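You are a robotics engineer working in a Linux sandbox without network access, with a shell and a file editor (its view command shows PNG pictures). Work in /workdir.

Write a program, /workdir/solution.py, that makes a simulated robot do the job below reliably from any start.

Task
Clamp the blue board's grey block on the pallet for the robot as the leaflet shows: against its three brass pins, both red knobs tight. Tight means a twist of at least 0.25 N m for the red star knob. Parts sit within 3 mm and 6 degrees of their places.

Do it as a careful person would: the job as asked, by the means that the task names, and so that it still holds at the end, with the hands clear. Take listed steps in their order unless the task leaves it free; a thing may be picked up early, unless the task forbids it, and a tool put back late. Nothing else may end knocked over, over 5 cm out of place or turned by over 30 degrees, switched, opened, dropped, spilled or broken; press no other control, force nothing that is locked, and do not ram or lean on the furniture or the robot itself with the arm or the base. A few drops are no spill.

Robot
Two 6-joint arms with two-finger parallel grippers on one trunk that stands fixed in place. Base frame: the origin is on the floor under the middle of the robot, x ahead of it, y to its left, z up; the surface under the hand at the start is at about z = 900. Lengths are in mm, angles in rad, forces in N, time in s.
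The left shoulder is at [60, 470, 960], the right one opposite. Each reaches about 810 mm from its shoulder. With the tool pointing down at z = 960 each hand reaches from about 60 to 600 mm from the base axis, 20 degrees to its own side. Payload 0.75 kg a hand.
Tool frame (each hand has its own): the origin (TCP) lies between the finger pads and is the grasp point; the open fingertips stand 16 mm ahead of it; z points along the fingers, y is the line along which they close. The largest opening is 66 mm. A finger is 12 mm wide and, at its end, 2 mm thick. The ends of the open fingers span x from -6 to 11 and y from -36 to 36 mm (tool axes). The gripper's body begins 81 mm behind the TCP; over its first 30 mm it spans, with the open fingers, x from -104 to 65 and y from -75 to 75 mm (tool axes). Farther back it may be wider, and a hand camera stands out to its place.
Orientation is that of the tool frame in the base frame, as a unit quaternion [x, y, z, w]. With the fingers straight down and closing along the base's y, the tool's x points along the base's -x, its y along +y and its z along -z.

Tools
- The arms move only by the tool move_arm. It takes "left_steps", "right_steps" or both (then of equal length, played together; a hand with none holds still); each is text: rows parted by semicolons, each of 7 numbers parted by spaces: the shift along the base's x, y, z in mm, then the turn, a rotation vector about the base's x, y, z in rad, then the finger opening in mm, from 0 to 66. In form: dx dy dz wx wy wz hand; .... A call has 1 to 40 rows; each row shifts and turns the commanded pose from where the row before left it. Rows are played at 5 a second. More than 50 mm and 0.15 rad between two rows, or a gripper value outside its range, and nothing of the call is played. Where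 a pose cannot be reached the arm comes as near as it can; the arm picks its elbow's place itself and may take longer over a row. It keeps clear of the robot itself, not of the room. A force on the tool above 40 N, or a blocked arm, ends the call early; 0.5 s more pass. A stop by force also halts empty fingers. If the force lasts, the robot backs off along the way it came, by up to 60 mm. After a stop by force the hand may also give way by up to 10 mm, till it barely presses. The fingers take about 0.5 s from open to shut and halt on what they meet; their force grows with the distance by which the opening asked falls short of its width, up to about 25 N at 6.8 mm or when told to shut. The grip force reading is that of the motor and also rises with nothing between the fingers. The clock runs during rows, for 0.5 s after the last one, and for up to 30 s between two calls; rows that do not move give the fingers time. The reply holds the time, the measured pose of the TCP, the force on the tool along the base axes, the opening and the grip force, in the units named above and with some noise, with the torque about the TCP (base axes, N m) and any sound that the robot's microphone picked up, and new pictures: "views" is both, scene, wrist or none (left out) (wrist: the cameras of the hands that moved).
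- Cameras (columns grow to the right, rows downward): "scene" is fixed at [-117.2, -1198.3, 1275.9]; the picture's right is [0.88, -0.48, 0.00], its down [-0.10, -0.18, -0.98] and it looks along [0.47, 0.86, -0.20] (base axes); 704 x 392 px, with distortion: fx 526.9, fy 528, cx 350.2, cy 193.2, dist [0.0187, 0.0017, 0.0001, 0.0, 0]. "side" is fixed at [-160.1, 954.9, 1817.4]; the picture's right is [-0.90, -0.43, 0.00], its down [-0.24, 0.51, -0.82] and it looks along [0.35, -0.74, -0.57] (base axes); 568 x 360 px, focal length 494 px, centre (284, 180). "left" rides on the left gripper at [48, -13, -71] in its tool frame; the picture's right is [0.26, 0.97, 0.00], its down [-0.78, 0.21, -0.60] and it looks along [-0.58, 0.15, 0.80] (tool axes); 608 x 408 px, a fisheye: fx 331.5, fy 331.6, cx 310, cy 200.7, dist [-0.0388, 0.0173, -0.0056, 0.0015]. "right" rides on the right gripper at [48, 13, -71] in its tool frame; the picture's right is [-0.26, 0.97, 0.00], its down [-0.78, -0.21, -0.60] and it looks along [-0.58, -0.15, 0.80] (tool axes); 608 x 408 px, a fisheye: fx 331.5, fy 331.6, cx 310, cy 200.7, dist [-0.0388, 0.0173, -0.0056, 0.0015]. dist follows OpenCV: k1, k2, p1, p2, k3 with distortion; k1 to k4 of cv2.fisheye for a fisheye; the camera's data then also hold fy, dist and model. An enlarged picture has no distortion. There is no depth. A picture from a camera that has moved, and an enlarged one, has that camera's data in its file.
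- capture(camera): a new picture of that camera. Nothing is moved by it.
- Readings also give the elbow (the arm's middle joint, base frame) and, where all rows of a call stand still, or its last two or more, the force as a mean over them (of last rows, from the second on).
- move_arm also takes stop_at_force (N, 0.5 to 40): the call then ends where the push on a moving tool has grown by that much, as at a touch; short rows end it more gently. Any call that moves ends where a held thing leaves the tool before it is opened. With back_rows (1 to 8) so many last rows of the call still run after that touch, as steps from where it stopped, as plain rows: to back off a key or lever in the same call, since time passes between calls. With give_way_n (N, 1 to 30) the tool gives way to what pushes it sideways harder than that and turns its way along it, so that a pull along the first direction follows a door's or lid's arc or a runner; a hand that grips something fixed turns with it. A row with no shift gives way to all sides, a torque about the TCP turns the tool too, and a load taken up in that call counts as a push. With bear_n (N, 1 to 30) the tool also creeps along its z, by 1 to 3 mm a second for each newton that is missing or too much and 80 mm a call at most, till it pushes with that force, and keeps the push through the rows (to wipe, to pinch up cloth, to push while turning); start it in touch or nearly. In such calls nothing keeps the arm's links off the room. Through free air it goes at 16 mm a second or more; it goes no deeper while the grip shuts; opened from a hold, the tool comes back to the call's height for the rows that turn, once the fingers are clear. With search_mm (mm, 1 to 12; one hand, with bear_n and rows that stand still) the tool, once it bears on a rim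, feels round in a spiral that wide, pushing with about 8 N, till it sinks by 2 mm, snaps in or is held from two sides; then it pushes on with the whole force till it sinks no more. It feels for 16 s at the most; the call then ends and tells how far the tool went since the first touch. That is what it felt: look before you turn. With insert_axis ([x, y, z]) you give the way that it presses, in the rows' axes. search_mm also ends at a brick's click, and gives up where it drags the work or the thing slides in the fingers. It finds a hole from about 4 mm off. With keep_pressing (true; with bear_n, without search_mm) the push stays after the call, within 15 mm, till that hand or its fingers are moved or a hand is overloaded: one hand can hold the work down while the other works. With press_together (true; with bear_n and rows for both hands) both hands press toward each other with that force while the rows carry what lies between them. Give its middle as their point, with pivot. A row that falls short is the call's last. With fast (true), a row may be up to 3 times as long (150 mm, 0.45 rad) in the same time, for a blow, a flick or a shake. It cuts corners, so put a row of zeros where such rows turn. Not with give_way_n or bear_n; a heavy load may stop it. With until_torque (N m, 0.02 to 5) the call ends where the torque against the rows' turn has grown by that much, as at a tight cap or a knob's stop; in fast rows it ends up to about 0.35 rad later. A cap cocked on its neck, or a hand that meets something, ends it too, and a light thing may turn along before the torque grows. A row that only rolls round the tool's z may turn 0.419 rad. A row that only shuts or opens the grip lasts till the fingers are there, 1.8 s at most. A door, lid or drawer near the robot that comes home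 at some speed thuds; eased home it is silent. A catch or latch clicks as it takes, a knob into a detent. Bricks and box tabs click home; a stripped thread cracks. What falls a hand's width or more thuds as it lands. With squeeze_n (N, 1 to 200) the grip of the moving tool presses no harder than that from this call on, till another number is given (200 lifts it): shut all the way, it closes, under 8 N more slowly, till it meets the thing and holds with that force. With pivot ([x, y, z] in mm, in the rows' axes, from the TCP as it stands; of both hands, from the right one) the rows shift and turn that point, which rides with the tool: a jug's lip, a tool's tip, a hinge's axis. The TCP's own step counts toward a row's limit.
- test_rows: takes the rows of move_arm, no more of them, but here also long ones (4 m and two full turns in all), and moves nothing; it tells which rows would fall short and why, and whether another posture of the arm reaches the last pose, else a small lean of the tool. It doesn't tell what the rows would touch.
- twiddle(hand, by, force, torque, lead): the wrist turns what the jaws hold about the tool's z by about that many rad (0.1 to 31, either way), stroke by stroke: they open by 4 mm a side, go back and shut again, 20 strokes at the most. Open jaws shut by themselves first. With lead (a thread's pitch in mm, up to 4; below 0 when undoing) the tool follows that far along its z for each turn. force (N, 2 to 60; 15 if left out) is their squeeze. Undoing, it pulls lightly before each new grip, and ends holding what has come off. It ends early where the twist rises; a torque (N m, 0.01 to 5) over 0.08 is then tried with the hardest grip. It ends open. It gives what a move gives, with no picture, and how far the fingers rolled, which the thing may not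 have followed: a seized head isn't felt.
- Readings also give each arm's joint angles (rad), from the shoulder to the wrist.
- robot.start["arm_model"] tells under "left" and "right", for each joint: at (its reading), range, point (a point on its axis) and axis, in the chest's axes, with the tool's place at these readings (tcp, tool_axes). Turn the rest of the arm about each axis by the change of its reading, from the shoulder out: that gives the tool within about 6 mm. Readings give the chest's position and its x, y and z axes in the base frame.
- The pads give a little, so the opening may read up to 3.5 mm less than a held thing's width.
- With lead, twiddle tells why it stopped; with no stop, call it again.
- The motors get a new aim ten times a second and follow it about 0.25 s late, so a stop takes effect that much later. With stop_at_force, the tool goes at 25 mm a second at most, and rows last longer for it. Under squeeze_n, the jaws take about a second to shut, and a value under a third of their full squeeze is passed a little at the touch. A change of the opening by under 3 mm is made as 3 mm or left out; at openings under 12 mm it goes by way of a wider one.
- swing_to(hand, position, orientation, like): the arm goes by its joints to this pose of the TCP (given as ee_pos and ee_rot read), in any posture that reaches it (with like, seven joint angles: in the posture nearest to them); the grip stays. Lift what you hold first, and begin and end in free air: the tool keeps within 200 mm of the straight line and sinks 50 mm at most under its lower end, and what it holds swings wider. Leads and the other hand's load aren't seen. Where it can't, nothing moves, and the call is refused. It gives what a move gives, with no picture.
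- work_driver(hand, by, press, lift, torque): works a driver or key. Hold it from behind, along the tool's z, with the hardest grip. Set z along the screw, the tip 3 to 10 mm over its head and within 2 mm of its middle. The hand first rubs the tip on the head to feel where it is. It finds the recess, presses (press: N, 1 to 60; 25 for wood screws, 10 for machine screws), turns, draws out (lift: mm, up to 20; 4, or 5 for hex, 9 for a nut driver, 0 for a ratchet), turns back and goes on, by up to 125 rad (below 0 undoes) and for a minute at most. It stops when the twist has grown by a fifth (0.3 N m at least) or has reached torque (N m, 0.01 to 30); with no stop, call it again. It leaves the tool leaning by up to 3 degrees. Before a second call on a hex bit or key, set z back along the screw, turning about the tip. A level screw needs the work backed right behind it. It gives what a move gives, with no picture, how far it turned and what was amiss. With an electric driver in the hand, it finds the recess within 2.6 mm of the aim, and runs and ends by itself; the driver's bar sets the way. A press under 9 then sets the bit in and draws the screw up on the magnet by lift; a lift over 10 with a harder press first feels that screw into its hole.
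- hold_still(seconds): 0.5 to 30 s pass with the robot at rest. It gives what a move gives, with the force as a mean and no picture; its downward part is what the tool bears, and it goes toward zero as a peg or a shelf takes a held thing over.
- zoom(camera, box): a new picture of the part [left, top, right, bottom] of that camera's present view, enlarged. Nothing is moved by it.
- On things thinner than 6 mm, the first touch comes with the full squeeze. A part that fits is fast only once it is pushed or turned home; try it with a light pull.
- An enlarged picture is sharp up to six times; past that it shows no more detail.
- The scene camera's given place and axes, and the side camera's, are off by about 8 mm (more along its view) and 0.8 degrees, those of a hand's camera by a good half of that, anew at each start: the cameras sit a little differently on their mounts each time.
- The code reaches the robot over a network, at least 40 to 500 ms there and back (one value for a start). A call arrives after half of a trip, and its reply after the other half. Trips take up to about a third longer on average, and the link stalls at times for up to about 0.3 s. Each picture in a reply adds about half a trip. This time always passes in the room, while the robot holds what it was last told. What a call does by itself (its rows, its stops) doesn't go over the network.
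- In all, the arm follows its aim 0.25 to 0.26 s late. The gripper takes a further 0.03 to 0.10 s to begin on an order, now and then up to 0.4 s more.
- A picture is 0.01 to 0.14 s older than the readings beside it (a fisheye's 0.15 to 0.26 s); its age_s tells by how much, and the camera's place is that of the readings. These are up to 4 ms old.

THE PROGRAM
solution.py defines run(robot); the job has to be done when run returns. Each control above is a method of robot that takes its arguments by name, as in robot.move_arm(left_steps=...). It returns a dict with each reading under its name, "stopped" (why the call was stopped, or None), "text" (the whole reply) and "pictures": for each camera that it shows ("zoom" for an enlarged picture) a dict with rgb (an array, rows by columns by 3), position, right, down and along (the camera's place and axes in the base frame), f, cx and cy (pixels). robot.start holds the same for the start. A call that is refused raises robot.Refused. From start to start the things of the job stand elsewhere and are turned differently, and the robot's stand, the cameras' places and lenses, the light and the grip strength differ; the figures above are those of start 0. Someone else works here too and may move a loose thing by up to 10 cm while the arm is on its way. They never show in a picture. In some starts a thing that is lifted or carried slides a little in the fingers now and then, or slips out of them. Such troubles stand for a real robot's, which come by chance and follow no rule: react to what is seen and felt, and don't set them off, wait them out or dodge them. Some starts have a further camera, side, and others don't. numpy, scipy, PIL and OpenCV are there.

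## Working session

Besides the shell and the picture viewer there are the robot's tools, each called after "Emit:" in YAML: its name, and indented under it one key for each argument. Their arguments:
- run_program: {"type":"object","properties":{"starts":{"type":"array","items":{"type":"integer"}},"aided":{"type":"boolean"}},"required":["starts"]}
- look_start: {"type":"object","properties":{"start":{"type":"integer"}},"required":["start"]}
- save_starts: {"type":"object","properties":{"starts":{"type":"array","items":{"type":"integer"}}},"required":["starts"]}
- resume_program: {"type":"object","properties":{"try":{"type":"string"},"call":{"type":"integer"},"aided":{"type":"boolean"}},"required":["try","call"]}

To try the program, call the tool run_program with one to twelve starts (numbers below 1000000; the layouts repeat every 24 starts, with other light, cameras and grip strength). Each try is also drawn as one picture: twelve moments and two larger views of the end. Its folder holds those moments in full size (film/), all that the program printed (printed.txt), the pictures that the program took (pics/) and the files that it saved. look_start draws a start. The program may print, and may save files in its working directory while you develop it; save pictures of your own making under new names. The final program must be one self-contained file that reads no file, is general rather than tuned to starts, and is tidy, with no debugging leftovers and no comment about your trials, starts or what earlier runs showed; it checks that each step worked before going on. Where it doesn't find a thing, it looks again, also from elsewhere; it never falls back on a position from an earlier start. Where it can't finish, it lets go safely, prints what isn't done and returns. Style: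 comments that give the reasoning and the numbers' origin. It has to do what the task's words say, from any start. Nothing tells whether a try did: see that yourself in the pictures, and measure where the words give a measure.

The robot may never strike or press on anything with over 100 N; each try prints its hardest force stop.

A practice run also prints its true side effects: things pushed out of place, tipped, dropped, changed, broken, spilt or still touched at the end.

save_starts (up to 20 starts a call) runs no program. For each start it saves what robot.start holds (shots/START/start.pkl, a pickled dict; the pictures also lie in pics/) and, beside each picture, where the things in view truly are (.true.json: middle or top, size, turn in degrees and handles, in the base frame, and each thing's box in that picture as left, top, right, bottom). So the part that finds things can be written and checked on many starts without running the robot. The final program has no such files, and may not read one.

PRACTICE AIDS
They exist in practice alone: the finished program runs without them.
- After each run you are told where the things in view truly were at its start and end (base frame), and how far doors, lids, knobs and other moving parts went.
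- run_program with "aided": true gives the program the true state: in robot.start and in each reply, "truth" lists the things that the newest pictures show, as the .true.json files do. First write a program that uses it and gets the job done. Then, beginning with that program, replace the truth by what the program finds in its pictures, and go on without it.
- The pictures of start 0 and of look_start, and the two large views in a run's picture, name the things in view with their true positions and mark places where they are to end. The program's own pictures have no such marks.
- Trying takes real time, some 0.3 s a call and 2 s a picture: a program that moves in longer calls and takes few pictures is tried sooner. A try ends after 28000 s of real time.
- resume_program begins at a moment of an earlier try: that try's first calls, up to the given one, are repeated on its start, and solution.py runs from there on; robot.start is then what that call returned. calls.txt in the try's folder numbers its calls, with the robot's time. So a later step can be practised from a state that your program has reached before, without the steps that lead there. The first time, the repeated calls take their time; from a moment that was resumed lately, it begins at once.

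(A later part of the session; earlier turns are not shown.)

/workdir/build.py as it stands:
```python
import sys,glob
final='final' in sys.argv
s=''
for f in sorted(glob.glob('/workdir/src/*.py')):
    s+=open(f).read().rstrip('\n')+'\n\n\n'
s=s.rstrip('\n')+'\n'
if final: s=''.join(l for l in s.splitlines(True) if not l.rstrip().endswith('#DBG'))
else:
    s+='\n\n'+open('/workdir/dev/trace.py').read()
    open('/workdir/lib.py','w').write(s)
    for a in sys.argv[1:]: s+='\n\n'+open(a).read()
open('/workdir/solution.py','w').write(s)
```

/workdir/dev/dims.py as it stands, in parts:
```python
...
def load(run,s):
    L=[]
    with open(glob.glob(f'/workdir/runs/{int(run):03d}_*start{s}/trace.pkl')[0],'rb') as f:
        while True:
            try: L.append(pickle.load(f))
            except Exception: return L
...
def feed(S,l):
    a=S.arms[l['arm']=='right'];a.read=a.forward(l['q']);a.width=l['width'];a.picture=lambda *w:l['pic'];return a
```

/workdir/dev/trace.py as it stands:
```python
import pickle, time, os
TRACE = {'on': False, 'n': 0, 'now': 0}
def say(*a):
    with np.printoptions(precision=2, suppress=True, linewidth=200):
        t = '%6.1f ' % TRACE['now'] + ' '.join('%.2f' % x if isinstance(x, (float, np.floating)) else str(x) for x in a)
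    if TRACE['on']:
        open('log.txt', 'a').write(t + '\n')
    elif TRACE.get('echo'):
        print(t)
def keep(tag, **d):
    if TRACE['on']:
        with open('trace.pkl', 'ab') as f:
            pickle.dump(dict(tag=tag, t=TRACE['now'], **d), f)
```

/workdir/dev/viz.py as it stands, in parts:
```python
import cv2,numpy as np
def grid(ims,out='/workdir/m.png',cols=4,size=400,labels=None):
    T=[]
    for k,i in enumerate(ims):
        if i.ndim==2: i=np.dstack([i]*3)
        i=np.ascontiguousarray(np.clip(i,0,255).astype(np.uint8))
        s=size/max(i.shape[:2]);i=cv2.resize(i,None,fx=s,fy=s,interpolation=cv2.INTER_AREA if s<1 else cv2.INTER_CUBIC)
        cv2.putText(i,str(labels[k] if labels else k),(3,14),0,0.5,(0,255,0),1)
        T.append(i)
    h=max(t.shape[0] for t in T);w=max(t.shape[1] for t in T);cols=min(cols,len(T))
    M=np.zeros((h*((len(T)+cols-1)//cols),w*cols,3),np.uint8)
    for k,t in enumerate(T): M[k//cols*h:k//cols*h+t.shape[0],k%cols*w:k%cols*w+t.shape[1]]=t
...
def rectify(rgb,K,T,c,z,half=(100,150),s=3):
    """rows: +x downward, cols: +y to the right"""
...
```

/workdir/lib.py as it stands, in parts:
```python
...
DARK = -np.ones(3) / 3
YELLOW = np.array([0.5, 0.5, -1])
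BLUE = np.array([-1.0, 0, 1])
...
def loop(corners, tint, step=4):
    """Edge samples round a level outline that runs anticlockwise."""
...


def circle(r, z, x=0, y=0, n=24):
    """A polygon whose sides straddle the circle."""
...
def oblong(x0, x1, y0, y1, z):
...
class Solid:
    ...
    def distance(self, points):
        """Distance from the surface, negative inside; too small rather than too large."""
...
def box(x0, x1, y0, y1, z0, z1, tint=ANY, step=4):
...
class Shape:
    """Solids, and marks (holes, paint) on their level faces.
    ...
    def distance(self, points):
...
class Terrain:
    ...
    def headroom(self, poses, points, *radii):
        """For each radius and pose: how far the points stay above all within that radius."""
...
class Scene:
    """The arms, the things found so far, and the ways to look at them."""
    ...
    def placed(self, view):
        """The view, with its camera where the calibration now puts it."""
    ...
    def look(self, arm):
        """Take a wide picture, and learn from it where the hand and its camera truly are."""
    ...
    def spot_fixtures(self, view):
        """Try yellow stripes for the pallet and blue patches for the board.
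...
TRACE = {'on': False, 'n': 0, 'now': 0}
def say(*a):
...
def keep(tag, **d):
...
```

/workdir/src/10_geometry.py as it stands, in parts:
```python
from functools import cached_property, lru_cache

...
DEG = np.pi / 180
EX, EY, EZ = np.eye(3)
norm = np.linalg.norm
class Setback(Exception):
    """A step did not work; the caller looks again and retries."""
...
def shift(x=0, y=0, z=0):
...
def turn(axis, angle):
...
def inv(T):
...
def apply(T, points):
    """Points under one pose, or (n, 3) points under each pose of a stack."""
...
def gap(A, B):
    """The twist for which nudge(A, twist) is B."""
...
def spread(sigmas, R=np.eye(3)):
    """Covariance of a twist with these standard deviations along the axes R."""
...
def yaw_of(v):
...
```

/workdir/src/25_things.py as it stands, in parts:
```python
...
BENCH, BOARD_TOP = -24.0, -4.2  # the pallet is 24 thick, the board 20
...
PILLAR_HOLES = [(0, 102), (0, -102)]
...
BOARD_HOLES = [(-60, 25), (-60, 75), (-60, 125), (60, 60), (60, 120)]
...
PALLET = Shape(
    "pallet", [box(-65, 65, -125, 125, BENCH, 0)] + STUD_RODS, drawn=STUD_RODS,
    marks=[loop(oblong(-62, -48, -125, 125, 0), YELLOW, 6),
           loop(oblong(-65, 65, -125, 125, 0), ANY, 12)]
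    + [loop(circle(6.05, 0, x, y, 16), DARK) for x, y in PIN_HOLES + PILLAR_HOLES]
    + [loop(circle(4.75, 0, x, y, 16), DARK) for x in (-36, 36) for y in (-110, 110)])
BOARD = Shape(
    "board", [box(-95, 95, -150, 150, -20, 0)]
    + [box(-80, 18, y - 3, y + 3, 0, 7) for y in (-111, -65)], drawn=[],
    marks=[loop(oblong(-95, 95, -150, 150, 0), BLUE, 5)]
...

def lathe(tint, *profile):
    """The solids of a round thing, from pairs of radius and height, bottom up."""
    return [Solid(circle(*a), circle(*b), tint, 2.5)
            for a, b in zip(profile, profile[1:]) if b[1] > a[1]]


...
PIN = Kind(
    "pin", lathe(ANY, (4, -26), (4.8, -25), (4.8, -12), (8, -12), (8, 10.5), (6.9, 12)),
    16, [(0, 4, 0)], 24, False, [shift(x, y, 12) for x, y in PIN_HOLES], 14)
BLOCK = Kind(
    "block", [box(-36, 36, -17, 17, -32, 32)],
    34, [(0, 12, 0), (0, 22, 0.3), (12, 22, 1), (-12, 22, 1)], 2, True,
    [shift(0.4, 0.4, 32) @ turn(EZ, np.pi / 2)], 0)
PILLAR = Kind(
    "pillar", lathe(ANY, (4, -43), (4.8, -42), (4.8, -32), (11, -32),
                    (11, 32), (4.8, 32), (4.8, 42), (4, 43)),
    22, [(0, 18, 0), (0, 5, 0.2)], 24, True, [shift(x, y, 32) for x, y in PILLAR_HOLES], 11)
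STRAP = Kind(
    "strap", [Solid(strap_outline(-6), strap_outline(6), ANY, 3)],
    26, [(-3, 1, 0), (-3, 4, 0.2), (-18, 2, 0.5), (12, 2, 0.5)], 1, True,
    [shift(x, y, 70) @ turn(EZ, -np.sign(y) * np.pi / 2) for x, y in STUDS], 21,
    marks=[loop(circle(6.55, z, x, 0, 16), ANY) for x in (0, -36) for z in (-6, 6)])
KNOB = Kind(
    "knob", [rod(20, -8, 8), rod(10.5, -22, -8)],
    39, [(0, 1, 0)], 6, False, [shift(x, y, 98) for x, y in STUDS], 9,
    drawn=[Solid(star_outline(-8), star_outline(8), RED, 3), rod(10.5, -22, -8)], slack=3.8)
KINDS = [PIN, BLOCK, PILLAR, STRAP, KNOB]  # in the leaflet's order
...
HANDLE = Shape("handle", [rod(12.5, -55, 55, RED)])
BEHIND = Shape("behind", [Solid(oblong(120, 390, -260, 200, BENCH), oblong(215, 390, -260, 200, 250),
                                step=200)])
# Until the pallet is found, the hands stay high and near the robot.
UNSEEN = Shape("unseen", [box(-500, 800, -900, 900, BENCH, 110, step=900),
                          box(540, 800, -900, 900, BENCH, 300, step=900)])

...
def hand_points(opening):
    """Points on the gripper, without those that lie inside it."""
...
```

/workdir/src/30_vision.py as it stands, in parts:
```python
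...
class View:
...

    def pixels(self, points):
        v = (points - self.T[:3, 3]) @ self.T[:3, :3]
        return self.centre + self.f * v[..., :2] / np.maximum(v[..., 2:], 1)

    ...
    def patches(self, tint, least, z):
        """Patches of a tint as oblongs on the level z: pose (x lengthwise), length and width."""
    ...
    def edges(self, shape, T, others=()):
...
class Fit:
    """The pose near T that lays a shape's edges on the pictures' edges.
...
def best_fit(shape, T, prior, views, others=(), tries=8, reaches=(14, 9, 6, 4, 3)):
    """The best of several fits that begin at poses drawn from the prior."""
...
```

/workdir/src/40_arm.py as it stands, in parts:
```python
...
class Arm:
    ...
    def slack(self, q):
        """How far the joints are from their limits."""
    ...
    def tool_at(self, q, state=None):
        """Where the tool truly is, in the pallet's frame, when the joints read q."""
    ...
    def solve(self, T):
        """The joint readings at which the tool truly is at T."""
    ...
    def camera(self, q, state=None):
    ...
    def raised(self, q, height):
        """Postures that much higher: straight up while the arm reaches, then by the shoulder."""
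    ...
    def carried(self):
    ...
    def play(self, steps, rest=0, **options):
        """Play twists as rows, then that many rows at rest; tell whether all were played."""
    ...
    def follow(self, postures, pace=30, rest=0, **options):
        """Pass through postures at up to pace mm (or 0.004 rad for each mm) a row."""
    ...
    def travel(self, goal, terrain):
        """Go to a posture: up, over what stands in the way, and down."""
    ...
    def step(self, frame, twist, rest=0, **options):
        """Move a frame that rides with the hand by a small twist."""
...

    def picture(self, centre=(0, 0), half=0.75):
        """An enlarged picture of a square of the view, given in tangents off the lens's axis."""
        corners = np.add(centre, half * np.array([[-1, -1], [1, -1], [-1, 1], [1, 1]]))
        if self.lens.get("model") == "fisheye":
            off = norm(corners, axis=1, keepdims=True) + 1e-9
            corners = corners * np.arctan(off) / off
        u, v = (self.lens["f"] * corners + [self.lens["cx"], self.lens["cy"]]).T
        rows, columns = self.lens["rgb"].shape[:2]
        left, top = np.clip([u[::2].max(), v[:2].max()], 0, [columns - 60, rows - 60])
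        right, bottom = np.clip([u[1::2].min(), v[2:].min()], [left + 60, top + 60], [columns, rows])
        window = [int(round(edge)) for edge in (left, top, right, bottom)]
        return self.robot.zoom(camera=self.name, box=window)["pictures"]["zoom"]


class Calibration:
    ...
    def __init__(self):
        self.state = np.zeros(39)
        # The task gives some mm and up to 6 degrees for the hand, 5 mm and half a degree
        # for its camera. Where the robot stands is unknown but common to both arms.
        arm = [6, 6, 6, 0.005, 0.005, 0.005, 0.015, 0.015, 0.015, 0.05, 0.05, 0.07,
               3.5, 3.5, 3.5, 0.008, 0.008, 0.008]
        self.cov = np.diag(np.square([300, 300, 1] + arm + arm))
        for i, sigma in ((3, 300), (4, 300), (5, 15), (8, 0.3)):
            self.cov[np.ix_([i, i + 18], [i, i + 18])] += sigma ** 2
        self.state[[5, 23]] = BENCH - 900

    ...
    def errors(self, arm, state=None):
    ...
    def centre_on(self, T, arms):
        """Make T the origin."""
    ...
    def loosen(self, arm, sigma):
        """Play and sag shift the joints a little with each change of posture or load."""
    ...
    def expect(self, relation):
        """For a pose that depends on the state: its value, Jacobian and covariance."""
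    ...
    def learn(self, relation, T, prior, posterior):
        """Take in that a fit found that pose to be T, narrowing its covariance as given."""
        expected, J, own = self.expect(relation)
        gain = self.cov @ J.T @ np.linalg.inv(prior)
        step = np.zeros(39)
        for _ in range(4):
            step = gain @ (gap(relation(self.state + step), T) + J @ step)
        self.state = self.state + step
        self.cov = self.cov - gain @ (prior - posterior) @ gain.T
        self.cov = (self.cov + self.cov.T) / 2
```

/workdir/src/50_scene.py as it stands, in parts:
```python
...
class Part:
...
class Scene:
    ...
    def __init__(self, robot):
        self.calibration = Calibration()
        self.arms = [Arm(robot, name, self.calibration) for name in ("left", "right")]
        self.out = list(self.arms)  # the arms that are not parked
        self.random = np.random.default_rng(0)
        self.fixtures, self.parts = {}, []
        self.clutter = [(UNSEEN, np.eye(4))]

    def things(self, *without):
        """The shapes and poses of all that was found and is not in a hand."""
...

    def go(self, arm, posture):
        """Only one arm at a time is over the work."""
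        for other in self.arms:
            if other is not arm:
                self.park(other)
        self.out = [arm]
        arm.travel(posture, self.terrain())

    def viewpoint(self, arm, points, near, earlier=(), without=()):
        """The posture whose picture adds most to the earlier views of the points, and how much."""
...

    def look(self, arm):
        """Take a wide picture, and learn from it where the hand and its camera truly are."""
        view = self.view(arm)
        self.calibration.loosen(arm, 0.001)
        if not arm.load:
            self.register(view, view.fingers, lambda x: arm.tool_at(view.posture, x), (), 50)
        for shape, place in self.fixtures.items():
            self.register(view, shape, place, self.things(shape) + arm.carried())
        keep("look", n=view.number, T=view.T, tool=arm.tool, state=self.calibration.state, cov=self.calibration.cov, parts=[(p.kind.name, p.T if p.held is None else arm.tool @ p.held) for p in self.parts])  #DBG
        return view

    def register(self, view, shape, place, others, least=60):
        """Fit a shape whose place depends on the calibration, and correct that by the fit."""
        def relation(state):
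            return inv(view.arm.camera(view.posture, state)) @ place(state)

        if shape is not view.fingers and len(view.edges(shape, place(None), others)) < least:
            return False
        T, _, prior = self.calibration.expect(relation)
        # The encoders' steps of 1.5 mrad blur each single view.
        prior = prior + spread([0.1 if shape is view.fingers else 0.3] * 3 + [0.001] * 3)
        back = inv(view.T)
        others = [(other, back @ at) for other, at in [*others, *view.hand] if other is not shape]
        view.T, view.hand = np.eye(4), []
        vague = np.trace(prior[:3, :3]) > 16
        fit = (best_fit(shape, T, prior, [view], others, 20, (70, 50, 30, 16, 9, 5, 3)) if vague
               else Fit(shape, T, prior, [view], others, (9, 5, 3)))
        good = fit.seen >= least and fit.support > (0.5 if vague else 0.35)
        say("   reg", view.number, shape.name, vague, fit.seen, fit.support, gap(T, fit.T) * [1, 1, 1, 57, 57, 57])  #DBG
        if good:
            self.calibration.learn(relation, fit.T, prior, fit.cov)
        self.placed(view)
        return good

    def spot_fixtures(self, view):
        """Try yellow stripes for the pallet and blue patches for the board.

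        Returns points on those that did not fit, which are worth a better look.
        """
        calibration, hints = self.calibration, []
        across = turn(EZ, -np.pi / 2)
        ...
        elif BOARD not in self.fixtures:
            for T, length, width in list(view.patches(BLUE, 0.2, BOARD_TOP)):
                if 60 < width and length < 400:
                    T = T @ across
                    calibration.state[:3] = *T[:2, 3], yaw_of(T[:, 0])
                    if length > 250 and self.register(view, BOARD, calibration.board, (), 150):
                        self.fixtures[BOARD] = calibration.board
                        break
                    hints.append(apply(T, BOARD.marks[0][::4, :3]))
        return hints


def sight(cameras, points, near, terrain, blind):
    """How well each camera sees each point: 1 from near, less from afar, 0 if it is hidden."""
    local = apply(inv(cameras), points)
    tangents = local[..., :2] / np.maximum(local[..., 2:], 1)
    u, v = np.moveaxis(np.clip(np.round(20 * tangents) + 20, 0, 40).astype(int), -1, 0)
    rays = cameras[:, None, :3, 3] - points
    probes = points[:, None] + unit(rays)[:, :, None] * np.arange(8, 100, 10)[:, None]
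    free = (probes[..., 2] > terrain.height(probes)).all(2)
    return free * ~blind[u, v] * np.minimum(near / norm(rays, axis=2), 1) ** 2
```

View /workdir/m.png

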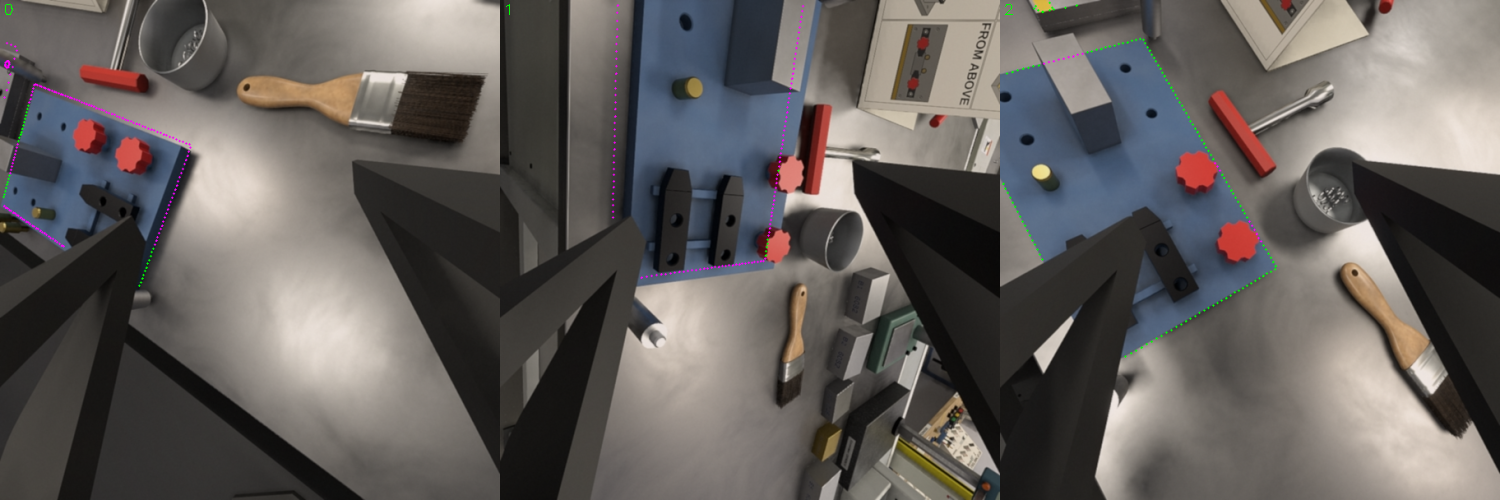

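```bash
cd /workdir; python3 - <<'E'
s=open('src/25_things.py').read()
s=s.replace("for y in (-111, -65)], drawn=[],","for y in (-111, -65)], drawn=[], slack=0.8,")
open('src/25_things.py','w').write(s)
s=open('src/40_arm.py').read()
s=s.replace("3.5, 3.5, 3.5, 0.008","5, 5, 5, 0.008")
open('src/40_arm.py','w').write(s)
E
cat > a9.py <<'E'
from dev.dims import *
from viz import rectify
ims=[]
for s in map(int,sys.argv[1:]):
    TRACE['echo']=True;TRACE['n']=0
    L=load(8,s);S=Scene(FR(L[0]['start']));t=time.time();o=[];V=[]
    for l in L[1:]:
        v=S.look(feed(S,l));h=S.spot_fixtures(v);o.append((len(S.fixtures),len(h)));V.append(v)
    print(s,o,time.time()-t,S.calibration.state[:3]);print(S.calibration.state[3:].reshape(2,18)*([1]*3+[57]*9+[1]*3+[57]*3))
    v=S.placed(V[{0:2,9:5}.get(s,0)]);im=rectify(v.rgb,[v.f,*v.centre],v.T,(100,-40),BENCH,(100,250),1);im[100,::4]=(0,255,0);ims.append(im)
grid(ims,cols=3,size=500)
E
python3 build.py;python3 a9.py 0 2 4 6 9 10| grep  'reg [456] [pb]'
```

```text
   0.0    reg 4 pallet True 213 0.95 [-5.81 -0.02 -8.81  0.79 -0.87 -2.16]
   0.0    reg 4 board False 142 0.81 [ 0.18  2.52 -2.13 -0.44 -0.12 -0.01]
   0.0    reg 5 pallet True 379 0.78 [-1.61  0.21  0.74  0.08 -0.03 -0.23]
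   0.0    reg 5 board False 174 0.56 [ 0.27  0.69  0.21  0.01  0.02 -0.04]
   0.0    reg 6 pallet False 382 0.85 [ 2.08  4.1  -2.5  -0.74  0.46 -0.09]
   0.0    reg 6 board False 157 0.86 [-0.76 -0.54  0.15  0.01  0.   -0.07]
   0.0    reg 4 pallet True 275 0.83 [ 1.14 -1.27  2.27  0.33  0.17 -0.05]
   0.0    reg 4 board False 260 0.93 [ 2.78  1.22 -2.01 -0.01  0.01 -0.07]
   0.0    reg 5 pallet True 146 0.90 [-2.75 -0.56  2.48 -0.43  0.41 -0.66]
   0.0    reg 5 board False 276 0.71 [ 0.07  1.14  0.69 -0.13  0.22  0.02]
   0.0    reg 6 pallet False 155 0.95 [-0.39 -0.29 -0.49  0.04 -0.09  0.04]
   0.0    reg 6 board False 256 0.93 [ 0.34  0.13  0.42 -0.03 -0.02 -0.03]
   0.0    reg 4 pallet True 233 0.77 [16.86 -1.51  9.26  1.44  2.61 -0.28]
   0.0    reg 4 board False 234 0.82 [ 0.83  1.07 -0.8   0.22  0.05  0.04]
   0.0    reg 5 board True 233 0.64 [-3.25 -3.93 -4.1   0.27  0.77 -0.65]
   0.0    reg 6 pallet False 101 0.91 [-1.14 -0.12 -0.44  0.03 -0.11 -0.02]
   0.0    reg 6 board False 235 0.81 [ 0.35  0.35  0.34 -0.    0.05 -0.04]
   0.0    reg 4 board True 239 0.67 [ 2.77 22.99 -0.62 -0.47 -2.5  -1.84]
   0.0    reg 5 board True 205 0.34 [25.91 -7.28 -6.47 -0.33  1.24  1.87]
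   0.0    reg 6 pallet True 11 1.00 [ 16.04 -14.29 -20.3    1.7    0.11   1.39]
   0.0    reg 6 board True 213 0.85 [  7.2  -19.84 -10.14   0.23   1.74  -0.05]
   0.0    reg 4 pallet True 323 0.85 [ -6.07 -16.54  -0.4   -0.07  -0.18  -0.65]
   0.0    reg 4 board False 229 0.78 [ 4.92  1.85 -3.24 -0.13  0.05 -0.26]
   0.0    reg 5 pallet True 334 0.79 [ 1.13 -1.98 -3.98  0.41  0.22  0.07]
   0.0    reg 5 board False 276 0.64 [ 0.01 -0.14 -0.41 -0.   -0.01 -0.02]
   0.0    reg 6 pallet False 346 0.86 [ 0.38  0.12 -1.04  0.15 -0.    0.05]
   0.0    reg 6 board False 171 0.81 [-0.69  0.92 -0.69 -0.02 -0.03  0.14]
   0.0    reg 4 pallet True 180 0.68 [-3.41 46.95 17.2  -2.23  1.24 -1.08]
   0.0    reg 4 board False 255 0.92 [ 2.82  0.47 -1.33  0.16 -0.1  -0.23]
   0.0    reg 5 pallet True 80 0.81 [-7.45 -2.01 -1.48  0.27 -0.14 -0.29]
   0.0    reg 5 board False 251 0.88 [-0.11  0.38  0.68 -0.07  0.08  0.1 ]
   0.0    reg 6 board True 276 0.68 [ 4.85  6.21 -1.05 -0.49  0.43 -0.1 ]
```

View /workdir/m.png

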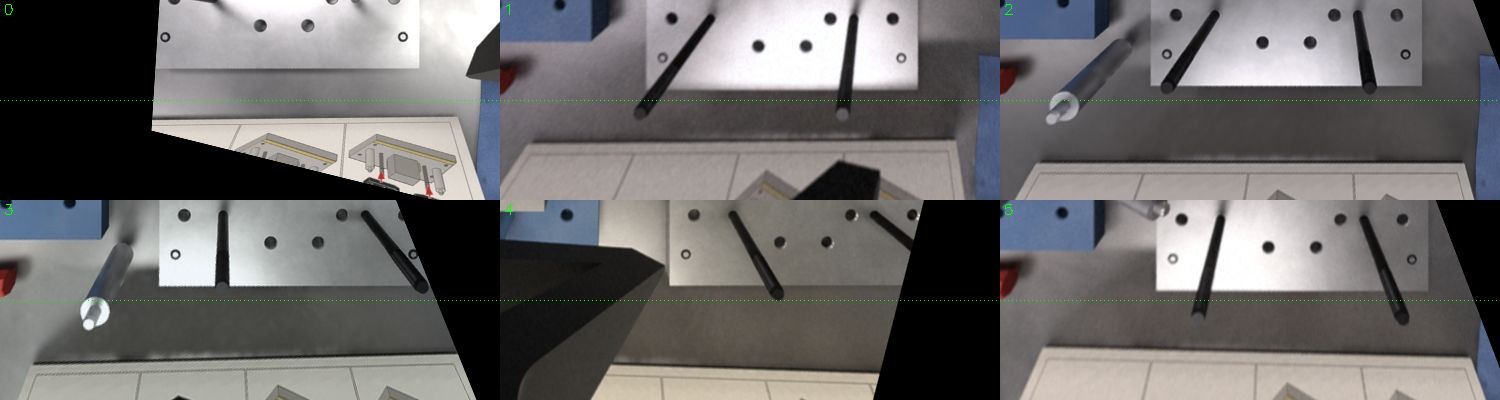

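```bash
cd /workdir; python3 - <<'E'
s=open('src/25_things.py').read()
i=s.index('BOARD = Shape(');j=s.index('def lathe')
s=s[:i]+'''SLAB = box(-95, 95, -150, 150, -20, 0, BLUE, 6)
BOARD = Shape(
    "board", [SLAB] + [box(-80, 18, y - 3, y + 3, 0, 7) for y in (-111, -65)], drawn=[SLAB],
    marks=[loop(circle(5.5, -0.55, x, y, 16), DARK) for x, y in BOARD_HOLES], slack=0.8)


'''+s[j:]
s=s.replace("oblong(120, 390","oblong(108, 390")
open('src/25_things.py','w').write(s)
s=open('src/40_arm.py').read()
s=s.replace('''        self.cov = (self.cov + self.cov.T) / 2''','''        # A large correction is itself in doubt.
        self.cov = (self.cov + self.cov.T) / 2 + np.diag((0.15 * step) ** 2)''')
open('src/40_arm.py','w').write(s)
s=open('src/50_scene.py').read()
s=s.replace("BOARD.marks[0][::4, :3]","SLAB.samples[::8, :3]")
open('src/50_scene.py','w').write(s)
E
python3 build.py;python3 a9.py 0 2 4 6 9 10| grep  -v 'fingers\|False'
```

```text
   0.0    reg 1 pallet True 429 0.88 [  3.55  -3.53 -13.82  -1.54   4.54   1.17]
   0.0    reg 2 pallet True 411 0.82 [-5.08 10.07  5.6  -0.67 -1.43 -1.16]
   0.0    reg 2 board True 282 0.48 [29.04 44.29 79.26 -0.11 -0.5   0.24]
   0.0    reg 2 board True 282 0.63 [-68.86  15.77  16.57  -0.48  -5.78   3.1 ]
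   0.0    reg 3 pallet True 339 0.88 [-1.75  2.75  4.64  0.13 -0.63 -0.46]
   0.0    reg 4 pallet True 213 0.95 [-4.99 -0.71 -3.14  0.78 -0.88 -2.14]
   0.0    reg 4 board True 141 0.72 [-0.85 -3.   -3.28 -0.3   0.1  -0.29]
   0.0    reg 5 pallet True 379 0.78 [-1.63  0.24  1.81 -0.1  -0.26 -0.1 ]
   0.0    reg 6 pallet True 382 0.86 [ 1.41  4.34 -2.7  -0.76  0.42 -0.02]
0 [(1, 1), (2, 2), (2, 0), (2, 0), (2, 0), (2, 0)] 6.07892107963562 [ -80.46 -351.14   -0.  ]
[[-454.16  -15.12 -916.69   -0.19    0.52    0.08    0.52   -0.77    0.07   -2.49    1.17    4.9    -5.17   -0.64    5.78    0.34   -0.69    1.06]
 [-466.83  -17.73 -922.94   -0.11    0.21    0.26    0.49    0.15   -0.22   -2.57   -0.83    2.05   -2.73   -3.     -1.52    0.06    0.02   -0.28]]
   0.0    reg 1 pallet True 431 0.86 [-1.17  1.46  4.89  2.07 -0.38 -0.03]
   0.0    reg 2 pallet True 418 0.81 [ 8.82  1.54 -7.94 -0.6   2.31  1.24]
   0.0    reg 2 board True 335 0.75 [27.99 15.52 28.84 -0.09 -0.49  0.33]
   0.0    reg 3 pallet True 216 0.92 [-0.69  0.37  0.49 -0.07  0.04 -0.21]
   0.0    reg 3 board True 83 0.79 [-1.63 -0.43  0.01  0.02 -0.05  0.02]
   0.0    reg 4 pallet True 275 0.83 [-0.52 -2.01  2.76  0.29  0.17 -0.15]
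   0.0    reg 5 pallet True 146 0.89 [-1.85  1.35  3.96 -0.49  0.44 -0.58]
2 [(1, 3), (2, 1), (2, 0), (2, 0), (2, 0), (2, 0)] 4.83908748626709 [ -70.04 -330.08   -0.  ]
[[-510.96 -167.1  -926.15    0.24    0.3    -0.11   -0.03   -0.08   -0.66   -0.32    0.65   -3.81   -2.81   -0.19    0.36   -0.18   -0.47    0.03]
 [-511.78 -169.99 -924.54   -0.04    0.53   -0.01    0.04   -0.14   -0.79   -0.16    0.48    0.55   -1.27    3.43   -2.56   -0.16   -0.31    0.62]]
   0.0    reg 1 pallet True 434 0.93 [-1.49 -0.67  5.08  1.12 -1.21 -0.08]
   0.0    reg 2 pallet True 424 0.86 [-4.44  4.89  4.77 -0.32 -1.43 -0.41]
   0.0    reg 2 board True 282 0.70 [-6.56 10.03 13.96 -0.03 -0.19  0.1 ]
   0.0    reg 4 pallet True 233 0.77 [16.86 -0.67  8.85  1.46  2.61 -0.25]
   0.0    reg 4 board True 244 0.80 [-0.57 -0.02  0.47  0.13 -0.07  0.09]
   0.0    reg 5 board True 235 0.60 [-2.34 -3.51 -4.61  0.27  0.85 -0.71]
4 [(1, 2), (2, 1), (2, 0), (2, 0), (2, 0), (2, 0)] 4.088385581970215 [ -70.27 -330.11   -0.  ]
[[-462.76 -222.12 -922.24   -0.1     0.09    0.49   -0.58   -0.04    0.15    0.83   -2.25   -0.01   -2.39    1.83    4.67   -0.03   -0.05   -0.42]
 [-455.15 -222.97 -924.17   -0.03    0.39    0.51   -0.63   -0.33   -0.27    1.      2.47    1.68   -1.05    2.32   -1.44    0.2     0.02   -0.5 ]]
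   0.0    reg 1 pallet True 360 0.88 [  3.76 -23.43  -2.2   -1.06  -0.21  -0.27]
   0.0    reg 1 board True 193 0.83 [-0.88  7.    1.39 -0.12 -0.08  0.04]
   0.0    reg 2 pallet True 429 0.87 [-1.76 -0.15 -0.57 -0.18 -0.33  0.09]
   0.0    reg 4 board True 241 0.90 [-6.91 18.19  2.07 -1.64 -0.37 -1.5 ]
   0.0    reg 5 board True 199 0.68 [ 2.63  2.42  7.5  -0.97 -0.18  0.07]
6 [(2, 0), (2, 0), (2, 0), (2, 0), (2, 0), (2, 0)] 3.985753059387207 [ -70.02 -330.21   -0.  ]
[[-460.89 -319.48 -923.67    0.12    0.04   -0.36    0.12   -0.11    0.26    0.67    0.19    0.28   -0.14   -3.56   -5.     -0.36    0.2    -0.51]
 [-464.94 -319.78 -923.44    0.04    0.11   -0.31    0.57   -0.01    0.08   -0.51   -2.42    1.39   -0.54    2.2     1.74   -0.07    0.02    0.05]]
   0.0    reg 1 pallet True 417 0.86 [ -8.09  45.19 -12.2    0.14   4.42   1.1 ]
   0.0    reg 2 pallet True 423 0.85 [-11.38   5.62  12.06  -0.48  -2.43  -1.65]
   0.0    reg 2 board True 149 0.23 [109.59   3.81  30.46   4.08  33.16 -18.15]
   0.0    reg 2 board True 335 0.49 [-5.17  9.14 13.82 -0.15 -0.94  0.47]
   0.0    reg 4 pallet True 323 0.85 [ -5.75 -16.74  -0.65   0.05  -0.18  -0.38]
   0.0    reg 4 board True 204 0.76 [ 2.11  1.67 -1.96 -0.03  0.04  0.01]
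   0.0    reg 5 pallet True 336 0.79 [ 0.38 -2.22 -3.82  0.41  0.23 -0.03]
9 [(1, 2), (1, 2), (1, 1), (2, 0), (2, 0), (2, 0)] 4.603315591812134 [ -59.19 -340.8    -0.01]
[[-559.51  -14.73 -921.31    0.06    0.07    0.5     0.55   -0.01   -0.09   -3.5    -0.53    4.17   -2.63   -3.28    3.32   -0.13   -0.42   -0.45]
 [-560.07  -19.93 -923.68   -0.05    0.04    0.24   -0.26    0.17   -0.24    0.01    0.81   -0.43    4.64    3.39   -9.69   -0.1    -0.2    -0.02]]
   0.0    reg 1 pallet True 424 0.79 [-1.76 -7.12 12.17  1.02 -3.2  -0.82]
   0.0    reg 1 board True 275 0.35 [-2.13 18.82  8.52  0.76  0.38 -0.29]
   0.0    reg 2 pallet True 394 0.79 [-7.68  1.79  8.69 -0.01 -1.94 -0.85]
   0.0    reg 2 board True 335 0.46 [-16.01  29.61  41.69   0.01   0.22   0.03]
   0.0    reg 3 pallet True 357 0.89 [-0.91 -1.78  0.56 -0.09  0.13  0.02]
   0.0    reg 4 pallet True 140 0.40 [-15.89  42.03  17.97  -4.17  -1.44  -0.28]
   0.0    reg 4 board True 265 0.91 [-7.83 -3.8   7.15 -1.3   1.19  0.12]
   0.0    reg 5 board True 222 0.87 [ 5.6   4.24  5.1  -1.16  0.04  0.04]
   0.0    reg 6 board True 294 0.70 [ 5.5   6.92 -1.54 -0.75  0.46 -0.12]
10 [(1, 1), (1, 1), (1, 1), (2, 0), (2, 0), (2, 0)] 5.932343006134033 [ -79.09 -348.43   -0.02]
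[[-525.25 -273.   -925.45    0.15   -0.16   -0.93    0.24   -0.07    0.18    2.55   -2.63   -0.13   -2.68    0.54   10.1     0.36   -0.32   -0.11]
 [-526.42 -272.03 -933.85    0.04   -0.02   -1.03   -0.38   -0.58    0.62    0.9    -1.46    1.8    -3.32    2.66   -4.59   -0.01    0.06    0.64]]
```

```bash
cd /workdir; python3 - <<'E'
s=open('src/50_scene.py').read()
i=s.index('    def look(self, arm):');j=s.index('def sight(')
s=s[:i]+'''    def look(self, arm):
        """Take a wide picture, and learn from it where its camera truly is."""
        view = self.view(arm)
        self.calibration.loosen(arm, 0.001)
        for shape, place in self.fixtures.items():
            self.register(view, shape, place, self.things(shape) + arm.carried())
        keep("look", n=view.number, T=view.T, tool=arm.tool, state=self.calibration.state, cov=self.calibration.cov, parts=[(p.kind.name, p.T if p.held is None else arm.tool @ p.held) for p in self.parts])  #DBG
        return view

    def look_at(self, points, near, earlier=(), without=(), arms=None):
        """Look at points from a new side, with the arm that sees them best."""
        offers = [(*self.viewpoint(arm, points, near, earlier, without), arm)
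                  for arm in arms or self.arms]
        posture, _, arm = max(offers, key=lambda offer: offer[1] * (1 + (offer[2] in self.out)))
        if posture is None:
            raise Setback("no place to look from")
        self.go(arm, posture, 66)
        return self.look(arm)

    def register(self, view, shape, place, others, least=60):
        """Fit a fixture, and correct the calibration by the fit."""
        def relation(state):
            return inv(view.arm.camera(view.posture, state)) @ place(state)

        if len(view.edges(shape, place(None), others)) < least:
            return False
        T, _, prior = self.calibration.expect(relation)
        # The encoders' steps of 1.5 mrad blur each single view.
        prior = prior + spread([0.3] * 3 + [0.001] * 3)
        own = view.from_camera(others)
        vague = np.trace(prior[:3, :3]) > 16
        fit = (best_fit(shape, T, prior, [own], (), 16, (70, 50, 30, 16, 9, 5, 3)) if vague
               else Fit(shape, T, prior, [own], (), (9, 5, 3)))
        good = fit.seen >= least and fit.support > (0.55 if vague else 0.4)
        say("   reg", view.number, shape.name, vague, fit.seen, fit.support, gap(inv(T), inv(fit.T)) * [1, 1, 1, 57, 57, 57])  #DBG
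        if good:
            self.calibration.learn(relation, fit.T, prior, fit.cov)
            self.placed(view)
        return good

    def register_fingers(self, arm, views):
        """Learn the camera's seat from the open fingers, seen against all those backgrounds."""
        def relation(state):
            return inv(self.calibration.errors(arm, state)[2])

        T, _, prior = self.calibration.expect(relation)
        own = [view.from_camera() for view in views]
        for view in own:
            view.hand = []
        fit = best_fit(views[0].fingers, T, prior, own, (), 30, (24, 14, 9, 5, 3))
        say("fingers", arm.name, fit.seen, fit.support, gap(T, fit.T) * [1, 1, 1, 57, 57, 57], np.diag(prior)[:3] ** 0.5)  #DBG
        if fit.support < 0.5:
            raise Setback(f"the {arm.name} camera does not show its fingers")
        self.calibration.learn(relation, fit.T, prior, fit.cov)

    def spot_fixtures(self, view):
        """Try yellow stripes for the pallet, then blue patches for the board.

        Returns points on those that did not fit, which are worth a better look.
        """
        calibration, hints = self.calibration, []
        across = turn(EZ, -np.pi / 2)
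        if PALLET not in self.fixtures:
            for T, length, width in list(view.patches(YELLOW, 0.25, 0)):
                if 60 < length < 330 and width < 40:
                    T, before = T @ across @ shift(55), calibration.state.copy()
                    calibration.centre_on(T, self.arms)
                    if self.register(self.placed(view), PALLET, lambda _: np.eye(4), (), 250):
                        self.fixtures[PALLET] = lambda _: np.eye(4)
                        self.clutter = [(UNSEEN, np.eye(4)), (BEHIND, np.eye(4))]
                        return self.spot_fixtures(view)
                    calibration.state = before
                    self.placed(view)
                    hints.append(apply(T, PALLET.marks[1][:, :3]))
        elif BOARD not in self.fixtures:
            for T, length, width in list(view.patches(BLUE, 0.2, BOARD_TOP)):
                if 60 < width and length < 450:
                    T = T @ across
                    calibration.state[:3] = *T[:2, 3], yaw_of(T[:, 0])
                    if length > 250 and self.register(view, BOARD, calibration.board, (), 200):
                        self.fixtures[BOARD] = calibration.board
                        break
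                    hints.append(apply(T, SLAB.samples[::8, :3] * [1, 1, 0]))
        return hints

    def find_fixtures(self):
        bench = np.mgrid[350:620:30, -400:401:30, 900:901].reshape(3, -1).T
        views, hints = [], []
        for _ in range(16):
            hinted = bool(hints)
            points = hints.pop(0) if hinted else apply(self.calibration.errors(self.arms[0])[0], bench)
            views.append(self.look_at(points + 25 * EZ, 300, () if hinted else [*map(self.placed, views)]))
            known = len(self.fixtures)
            fresh = self.spot_fixtures(views[-1])
            if BOARD in self.fixtures:
                return
            if not hinted or len(self.fixtures) > known:
                hints = fresh
        raise Setback("the pallet and the board were not found")

    def ground(self, border, step):
        """A grid of points over the fixtures and a border round them."""
        grid = np.mgrid[-400:300:step, -800:801:step, 5:6].reshape(3, -1).T.astype(float)
        return grid[np.any([shape.distance(apply(inv(place(None)), grid)) < border
                            for shape, place in self.fixtures.items()], 0)
                    & (BEHIND.distance(grid) > 0)]

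    def survey(self):
        """Find the fixtures, and calibrate both arms on views that cover them; return the views."""
        self.find_fixtures()
        views = []
        for arm in sorted(self.arms, key=lambda arm: arm not in self.out):
            own = []
            for _ in range(5):
                own.append(self.look_at(self.ground(55, 25), 230, views + own, arms=[arm]))
            self.register_fingers(arm, own)
            views += own
        return [self.placed(view) for view in views]


'''+s[j:]
s=s.replace('''    def go(self, arm, posture):''','''    def go(self, arm, posture, opening):''').replace('''        self.out = [arm]
        arm.travel(posture''','''        self.out, arm.opening = [arm], opening
        arm.travel(posture''')
s=s.replace("self.clutter = [(UNSEEN, np.eye(4))]\n\n    def things","self.clutter = [(UNSEEN, np.eye(4)), (UNSEEN, shift(1040, 0, 200))]\n\n    def things")
open('src/50_scene.py','w').write(s)
s=open('src/25_things.py').read()
s=s.replace('''# Until the pallet is found, the hands stay high and near the robot.
UNSEEN = Shape("unseen", [box(-500, 800, -900, 900, BENCH, 110, step=900),
                          box(540, 800, -900, 900, BENCH, 300, step=900)])''','''# Until the parts are found, the hands stay higher than any of them stands.
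UNSEEN = Shape("unseen", [box(-500, 800, -900, 900, BENCH, 100, step=900)])''')
open('src/25_things.py','w').write(s)
s=open('src/30_vision.py').read()
s=s.replace('''    def pixels(self, points):''','''    def from_camera(self, others=()):
        """The same view in its camera's frame, with the others blocking its sight too."""
        view = copy(self)
        view.T = np.eye(4)
        view.hand = [(shape, inv(self.T) @ T) for shape, T in [*self.hand, *others]]
        return view

    def pixels(self, points):''')
open('src/30_vision.py','w').write(s)
s=open('src/10_geometry.py').read()
s=s.replace("from functools","from collections import namedtuple\nfrom copy import copy\nfrom functools")
open('src/10_geometry.py','w').write(s)
s=open('src/40_arm.py').read()
s=s.replace('''    def picture(self''','''    def sink(self, T, frame, drop, gain=0.6):
        """Lower a frame that rides with the hand toward T, steering it to the line above T."""
        now, q = self.tool @ frame, self.solve(T @ inv(frame))
        height = now[2, 3] - T[2, 3]
        here, there = (self.tool_at(self.raised(q, h)) @ frame for h in (height, height - drop))
        self.step(frame, gain * gap(now, here) + gap(here, there))
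        error = gap(T, self.tool @ frame)
        say("      sink", float(drop), error * [1, 1, 1, 57, 57, 57], self.force, self.width)  #DBG
        return error

    def reach(self, T, frame=np.eye(4), sideways=1.0, vertical=2.0):
        """Bring a frame to T by the readings; tell whether its way was free.

        After a turn of direction the arm goes twice as far up or down as it is told,
        so each step asks for half the height that is left.
        """
        error, free = gap(T, self.tool @ frame), self.force[2]
        for _ in range(16):
            aside = norm(error[:2])
            if aside < sideways and abs(error[2]) < vertical:
                break
            wait = abs(error[2]) < 0.7 * vertical or (error[2] > 0 and aside > 2 + 0.05 * error[2])
            error = self.sink(T, frame, 0 if wait else 0.55 * error[2])
            if self.stopped or self.force[2] > free + 12:
                return False
        return True

    def fingers(self, opening):
        self.opening = opening
        self.play([], rest=2)

    def rise(self, height):
        self.follow(self.raised(np.tile(self.posture, (4, 1)), np.linspace(0.25, 1, 4) * height), 12, rest=1)

    def picture(self''')
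open('src/40_arm.py','w').write(s)
E
cat > src/60_plan.py <<'E'
# ---------------------------------------------------------------- choosing grips

# grip: the tool's pose in the part's frame. to: where the part is put. entry: how far it
# sinks there after the first touch. goal: which of its kind's goals that is, if any.
Move = namedtuple("Move", "arm grip opening to release entry goal")
MOVE_COST = 3.0  # one more pick and place is as bad as leaning the hand by 55 degrees at both ends


def rate_poses(arm, tools, width, terrain, lift):
    """The cost of each tool pose (inf if it is impossible) and the opening that fits there."""
    costs, openings = np.full(len(tools), np.inf), np.zeros(len(tools))
    lean, roll = np.arccos(np.clip(-tools[:, 2, 2], -1, 1)), np.abs(tools[:, 2, 1])
    # The hand comes straight down, so its fingers have to close about level.
    picks = np.flatnonzero((lean < 76 * DEG) & (roll < min(roll.min() + 0.3, 0.6)))
    for height in (0, lift):
        if len(picks):
            picks = picks[arm.slack(arm.solve(shift(z=height) @ tools[picks])) > 0]
    for spare, cost in ((12, 0), (6, 0.8)):
        tight, near, wide = terrain.headroom(tools[picks], hand_points(width + spare), 2, 5, 10) < 0.5
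        cost = np.where(tight, np.inf, cost + near + 0.4 * wide)
        better = cost < costs[picks]
        costs[picks[better]], openings[picks[better]] = cost[better], width + spare
        picks = picks[near]
    return costs + (lean / (45 * DEG)) ** 2 + 4 * roll, openings


class Station:
    """A pose of a part, with the cheapest twin of each grip for each arm."""

    def __init__(self, arms, kind, T, terrain, entry, goal=None):
        self.T, self.entry, self.goal = T, entry, goal
        grips = (kind.twins[:, None] @ kind.grips).reshape(-1, 4, 4)
        # A knob has to be turned onto its thread before it can be let go.
        turns = [0, -35, -70] if kind is KNOB and goal is not None else [0]
        rated = np.array([[rate_poses(arm, T @ turn(EZ, angle * DEG) @ grips, kind.width, terrain, entry + 8)
                           for angle in turns] for arm in arms])
        shape = len(arms), len(kind.twins), len(kind.grips)
        costs = rated[:, :, 0].max(1).reshape(shape)
        self.openings = rated[:, :, 1].min(1).reshape(shape)
        self.costs, self.twins = costs.min(1), costs.argmin(1)


def rests(scene, kind, terrain):
    """Free places to put a part down for a new grip or for the other arm, with their entry."""
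    board = scene.calibration.board()
    if kind.round:
        holes = [board @ shift(*hole) for hole in BOARD_HOLES]
        holes += [shift(*hole) for hole in PILLAR_HOLES]
        return [(T @ shift(z=kind.foot - kind.entry), kind.entry) for T in holes
                if terrain.height(T[:3, 3], 12) < T[2, 3] + 1]
    places = []
    for T, half in ((board, (70, 125)), (np.eye(4), (42, 100))):
        x, y, yaw = np.random.default_rng(0).uniform(-1, 1, (3, 400))
        poses = T @ shift(x * half[0], y * half[1], kind.foot) @ turn(EZ, np.pi * yaw)
        under = apply(poses, kind.points)
        flat = (terrain.height(under) > T[2, 3] - 1) & (terrain.height(under, 10) < T[2, 3] + 1)
        places += [(place, 0) for place in poses[flat.all(1)][:40]]
    return places


def plan(scene, part, goals):
    """The first move on the cheapest way of a part to one of those goals, or None."""
    kind, terrain = part.kind, scene.terrain(part)
    spins = np.arange(0, 60, 15) * DEG if kind is KNOB else [0]
    stations = [Station(scene.arms, kind, part.T, terrain, kind.entry * kind.round)]
    stations += [Station(scene.arms, kind, kind.goals[goal] @ turn(EZ, spin), terrain, kind.entry, goal)
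                 for goal in goals for spin in spins]

    def cheapest():
        costs = np.array([station.costs for station in stations])
        legs = (costs[:, None] + costs + kind.grip_costs).min((2, 3)) + MOVE_COST
        to_go = np.array([np.inf if station.goal is None else 0 for station in stations])
        for _ in range(2):
            to_go = np.minimum(to_go, (legs + to_go).min(1))
        return stations[np.argmin(legs[0] + to_go)], (legs[0] + to_go).min()

    if np.isinf(stations[0].costs.min()):
        return None
    start, (end, cost) = stations[0], cheapest()
    if cost > 2 * MOVE_COST + start.costs.min() + end.costs.min() or np.isinf(cost):
        stations += [Station(scene.arms, kind, T, terrain, entry) for T, entry in rests(scene, kind, terrain)]
        end, cost = cheapest()
    say("plan", kind.name, part.T[:3, 3], "->", end.T[:3, 3], end.goal, "cost", cost, len(stations))  #DBG
    if np.isinf(cost):
        return None
    arm, grip = np.unravel_index(np.argmin(start.costs + end.costs + kind.grip_costs), start.costs.shape)
    first, last = start.twins[arm, grip], end.twins[arm, grip]
    return Move(scene.arms[arm], kind.twins[first] @ kind.grips[grip], start.openings[arm, first, grip],
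                end.T @ kind.twins[last] @ inv(kind.twins[first]), end.openings[arm, last, grip],
                end.entry, end.goal)
E
cat > dev/stub.py <<'E'
def truth_parts(things,P):
    out=[];cl=[]
    for t in {(t['name'],tuple(t['centre'])):t for t in things}.values():
        c=np.array(t['centre'])-P
        if 'wrench' in t['name']: cl.append((HANDLE,shift(c[0]-63,c[1]-5,-12)@turn(EZ,(t['yaw']+90)*DEG)@turn(EX,np.pi/2)))
        for k,off in((PIN,shift(z=7)),(PILLAR,np.eye(4)),(BLOCK,np.eye(4)),(STRAP,turn(EZ,np.pi)@shift(2)),(KNOB,shift(z=7)@turn(EZ,-15*DEG))):
            if t['name'].endswith(k.name) and norm(c[:2]-[-70,-330])<260:
                out.append(Part(k,shift(*c)@turn(EZ,t['yaw']*DEG)@turn(EX,t['tilt']*DEG)@turn(EZ,np.pi/2*k.round)@off))
    return out,cl
E
cat > a10.py <<'E'
from dev.dims import *
exec(open('dev/stub.py').read())
PP={0:(460,20),1:(460,120),2:(510,170),3:(460,120),4:(460,220),5:(460,120),6:(460,320),7:(510,270),8:(460,220),9:(560,20),10:(510,270),11:(460,70)}
for s in map(int,sys.argv[1:]):
    st=pickle.load(open(f'shots/{s}/start.pkl','rb'));S=Scene(FR(st));P=np.r_[PP[s],924]
    th=[t for f in glob.glob(f'shots/{s}/pics/*.true.json') for t in json.load(open(f))['things']]
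    S.calibration.centre_on(shift(*PP[s]),S.arms);b=[t for t in th if 'kit board' in t['name']][0];S.calibration.state[:3]=*(b['centre']-P)[:2],(b['yaw']+90)*DEG
    S.fixtures={PALLET:lambda _:np.eye(4),BOARD:S.calibration.board};S.parts,cl=truth_parts(th,P);S.clutter=[(BEHIND,np.eye(4))]+cl
    t0=time.time();o=[]
    for k in KINDS:
        goals=list(range(len(k.goals)))
        for p in [p for p in S.parts if p.kind is k]:
            o.append(k.name+':')
            for i in range(4):
                m=plan(S,p,goals)
                if m is None: o.append('NONE');break
                ln=lambda T:int(round(np.arccos(np.clip(-T[2,2],-1,1))/DEG*(1 if T[2,0]<0 else -1)))
                o.append(f"{m.arm.name[0]}{ln(p.T@m.grip)}/{ln(m.to@m.grip)}");p.T=m.to
                if m.goal is not None: goals.remove(m.goal);break
    print(s,' '.join(o),round(time.time()-t0))
E
python3 build.py; python3 a10.py 0 1 2 3 4 5 & python3 a10.py 6 7 8 9 10 11; wait
```

```text
6 pin: l0/0 pin: l0/0 pin: l0/0 block: l0/0 pillar: l-38/-38 pillar: l0/0 strap: l-22/-22 strap: l-30/-30 knob: l23/23 knob: l45/45 5
7 pin: l0/0 pin: l0/0 pin: l0/0 block: l15/15 pillar: l2/60 pillar: l30/30 strap: l-38/-38 strap: r15/15 l0/0 knob: l45/45 knob: r0/0 l8/8 7
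8 pin: l0/0 pin: l15/15 pin: l23/23 block: l-23/-22 pillar: r-25/45 pillar: l45/-45 strap: r0/0 l8/8 strap: r0/0 l8/8 knob: l52/52 knob: r0/0 l8/8 9
9 pin: r52/52 pin: r52/52 block: r60/60 pillar: l45/-45 pillar: r-22/-22 strap: r52/52 strap: NONE knob: r45/45 knob: r-52/-52 l38/38 9
10 pin: l45/-45 pin: l0/0 pin: l15/15 block: l-15/-15 pillar: l-22/-22 pillar: l-1/60 strap: l-38/-38 strap: r15/15 l0/0 knob: l45/45 knob: r0/0 l8/8 8
11 pin: l-22/-22 pin: r-38/-38 pin: r0/0 l-30/-30 block: r45/45 pillar: r10/68 pillar: r0/0 l-30/-30 strap: r30/30 strap: r0/0 l38/38 knob: r-38/-38 knob: r0/0 l-38/-38 13
0 pin: r-22/-22 pin: r30/30 pin: r30/30 block: r30/30 pillar: r-15/75 pillar: l-37/-37 strap: r23/23 strap: r0/0 l60/60 knob: r23/23 knob: r0/0 l-52/-52 9
1 pin: l15/15 pin: l-30/-30 pin: l30/30 block: l45/45 pillar: r38/-52 pillar: l7/7 strap: r45/45 strap: r0/0 l23/23 knob: r45/45 knob: r0/0 l-22/-22 8
2 pin: l0/0 pin: l23/23 pin: r0/0 l-15/-15 block: l-38/-38 pillar: r-45/-45 pillar: l15/15 strap: r0/0 l-22/-22 strap: r0/0 l23/23 knob: r0/0 l-22/-22 knob: r0/0 l-22/-22 13
3 pin: l-15/-15 pin: l22/23 pin: r0/0 l-15/-15 block: l45/45 pillar: r38/-52 pillar: r-30/60 l-22/-22 strap: r45/45 strap: r0/0 l23/23 knob: r45/45 knob: r0/0 l-22/-22 12
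4 pin: l0/0 pin: l-8/-7 pin: l23/23 block: l-15/-15 pillar: l15/15 pillar: r45/45 strap: r0/0 l0/0 strap: r0/0 l0/0 knob: l-45/-45 knob: r0/0 l0/0 11
5 pin: l-15/-15 pin: l-30/-30 pin: r0/0 l-15/-15 block: l45/45 pillar: l7/7 pillar: r-22/-22 strap: r45/45 strap: r0/0 l23/23 knob: r45/45 knob: r0/0 l-22/-22 10
```

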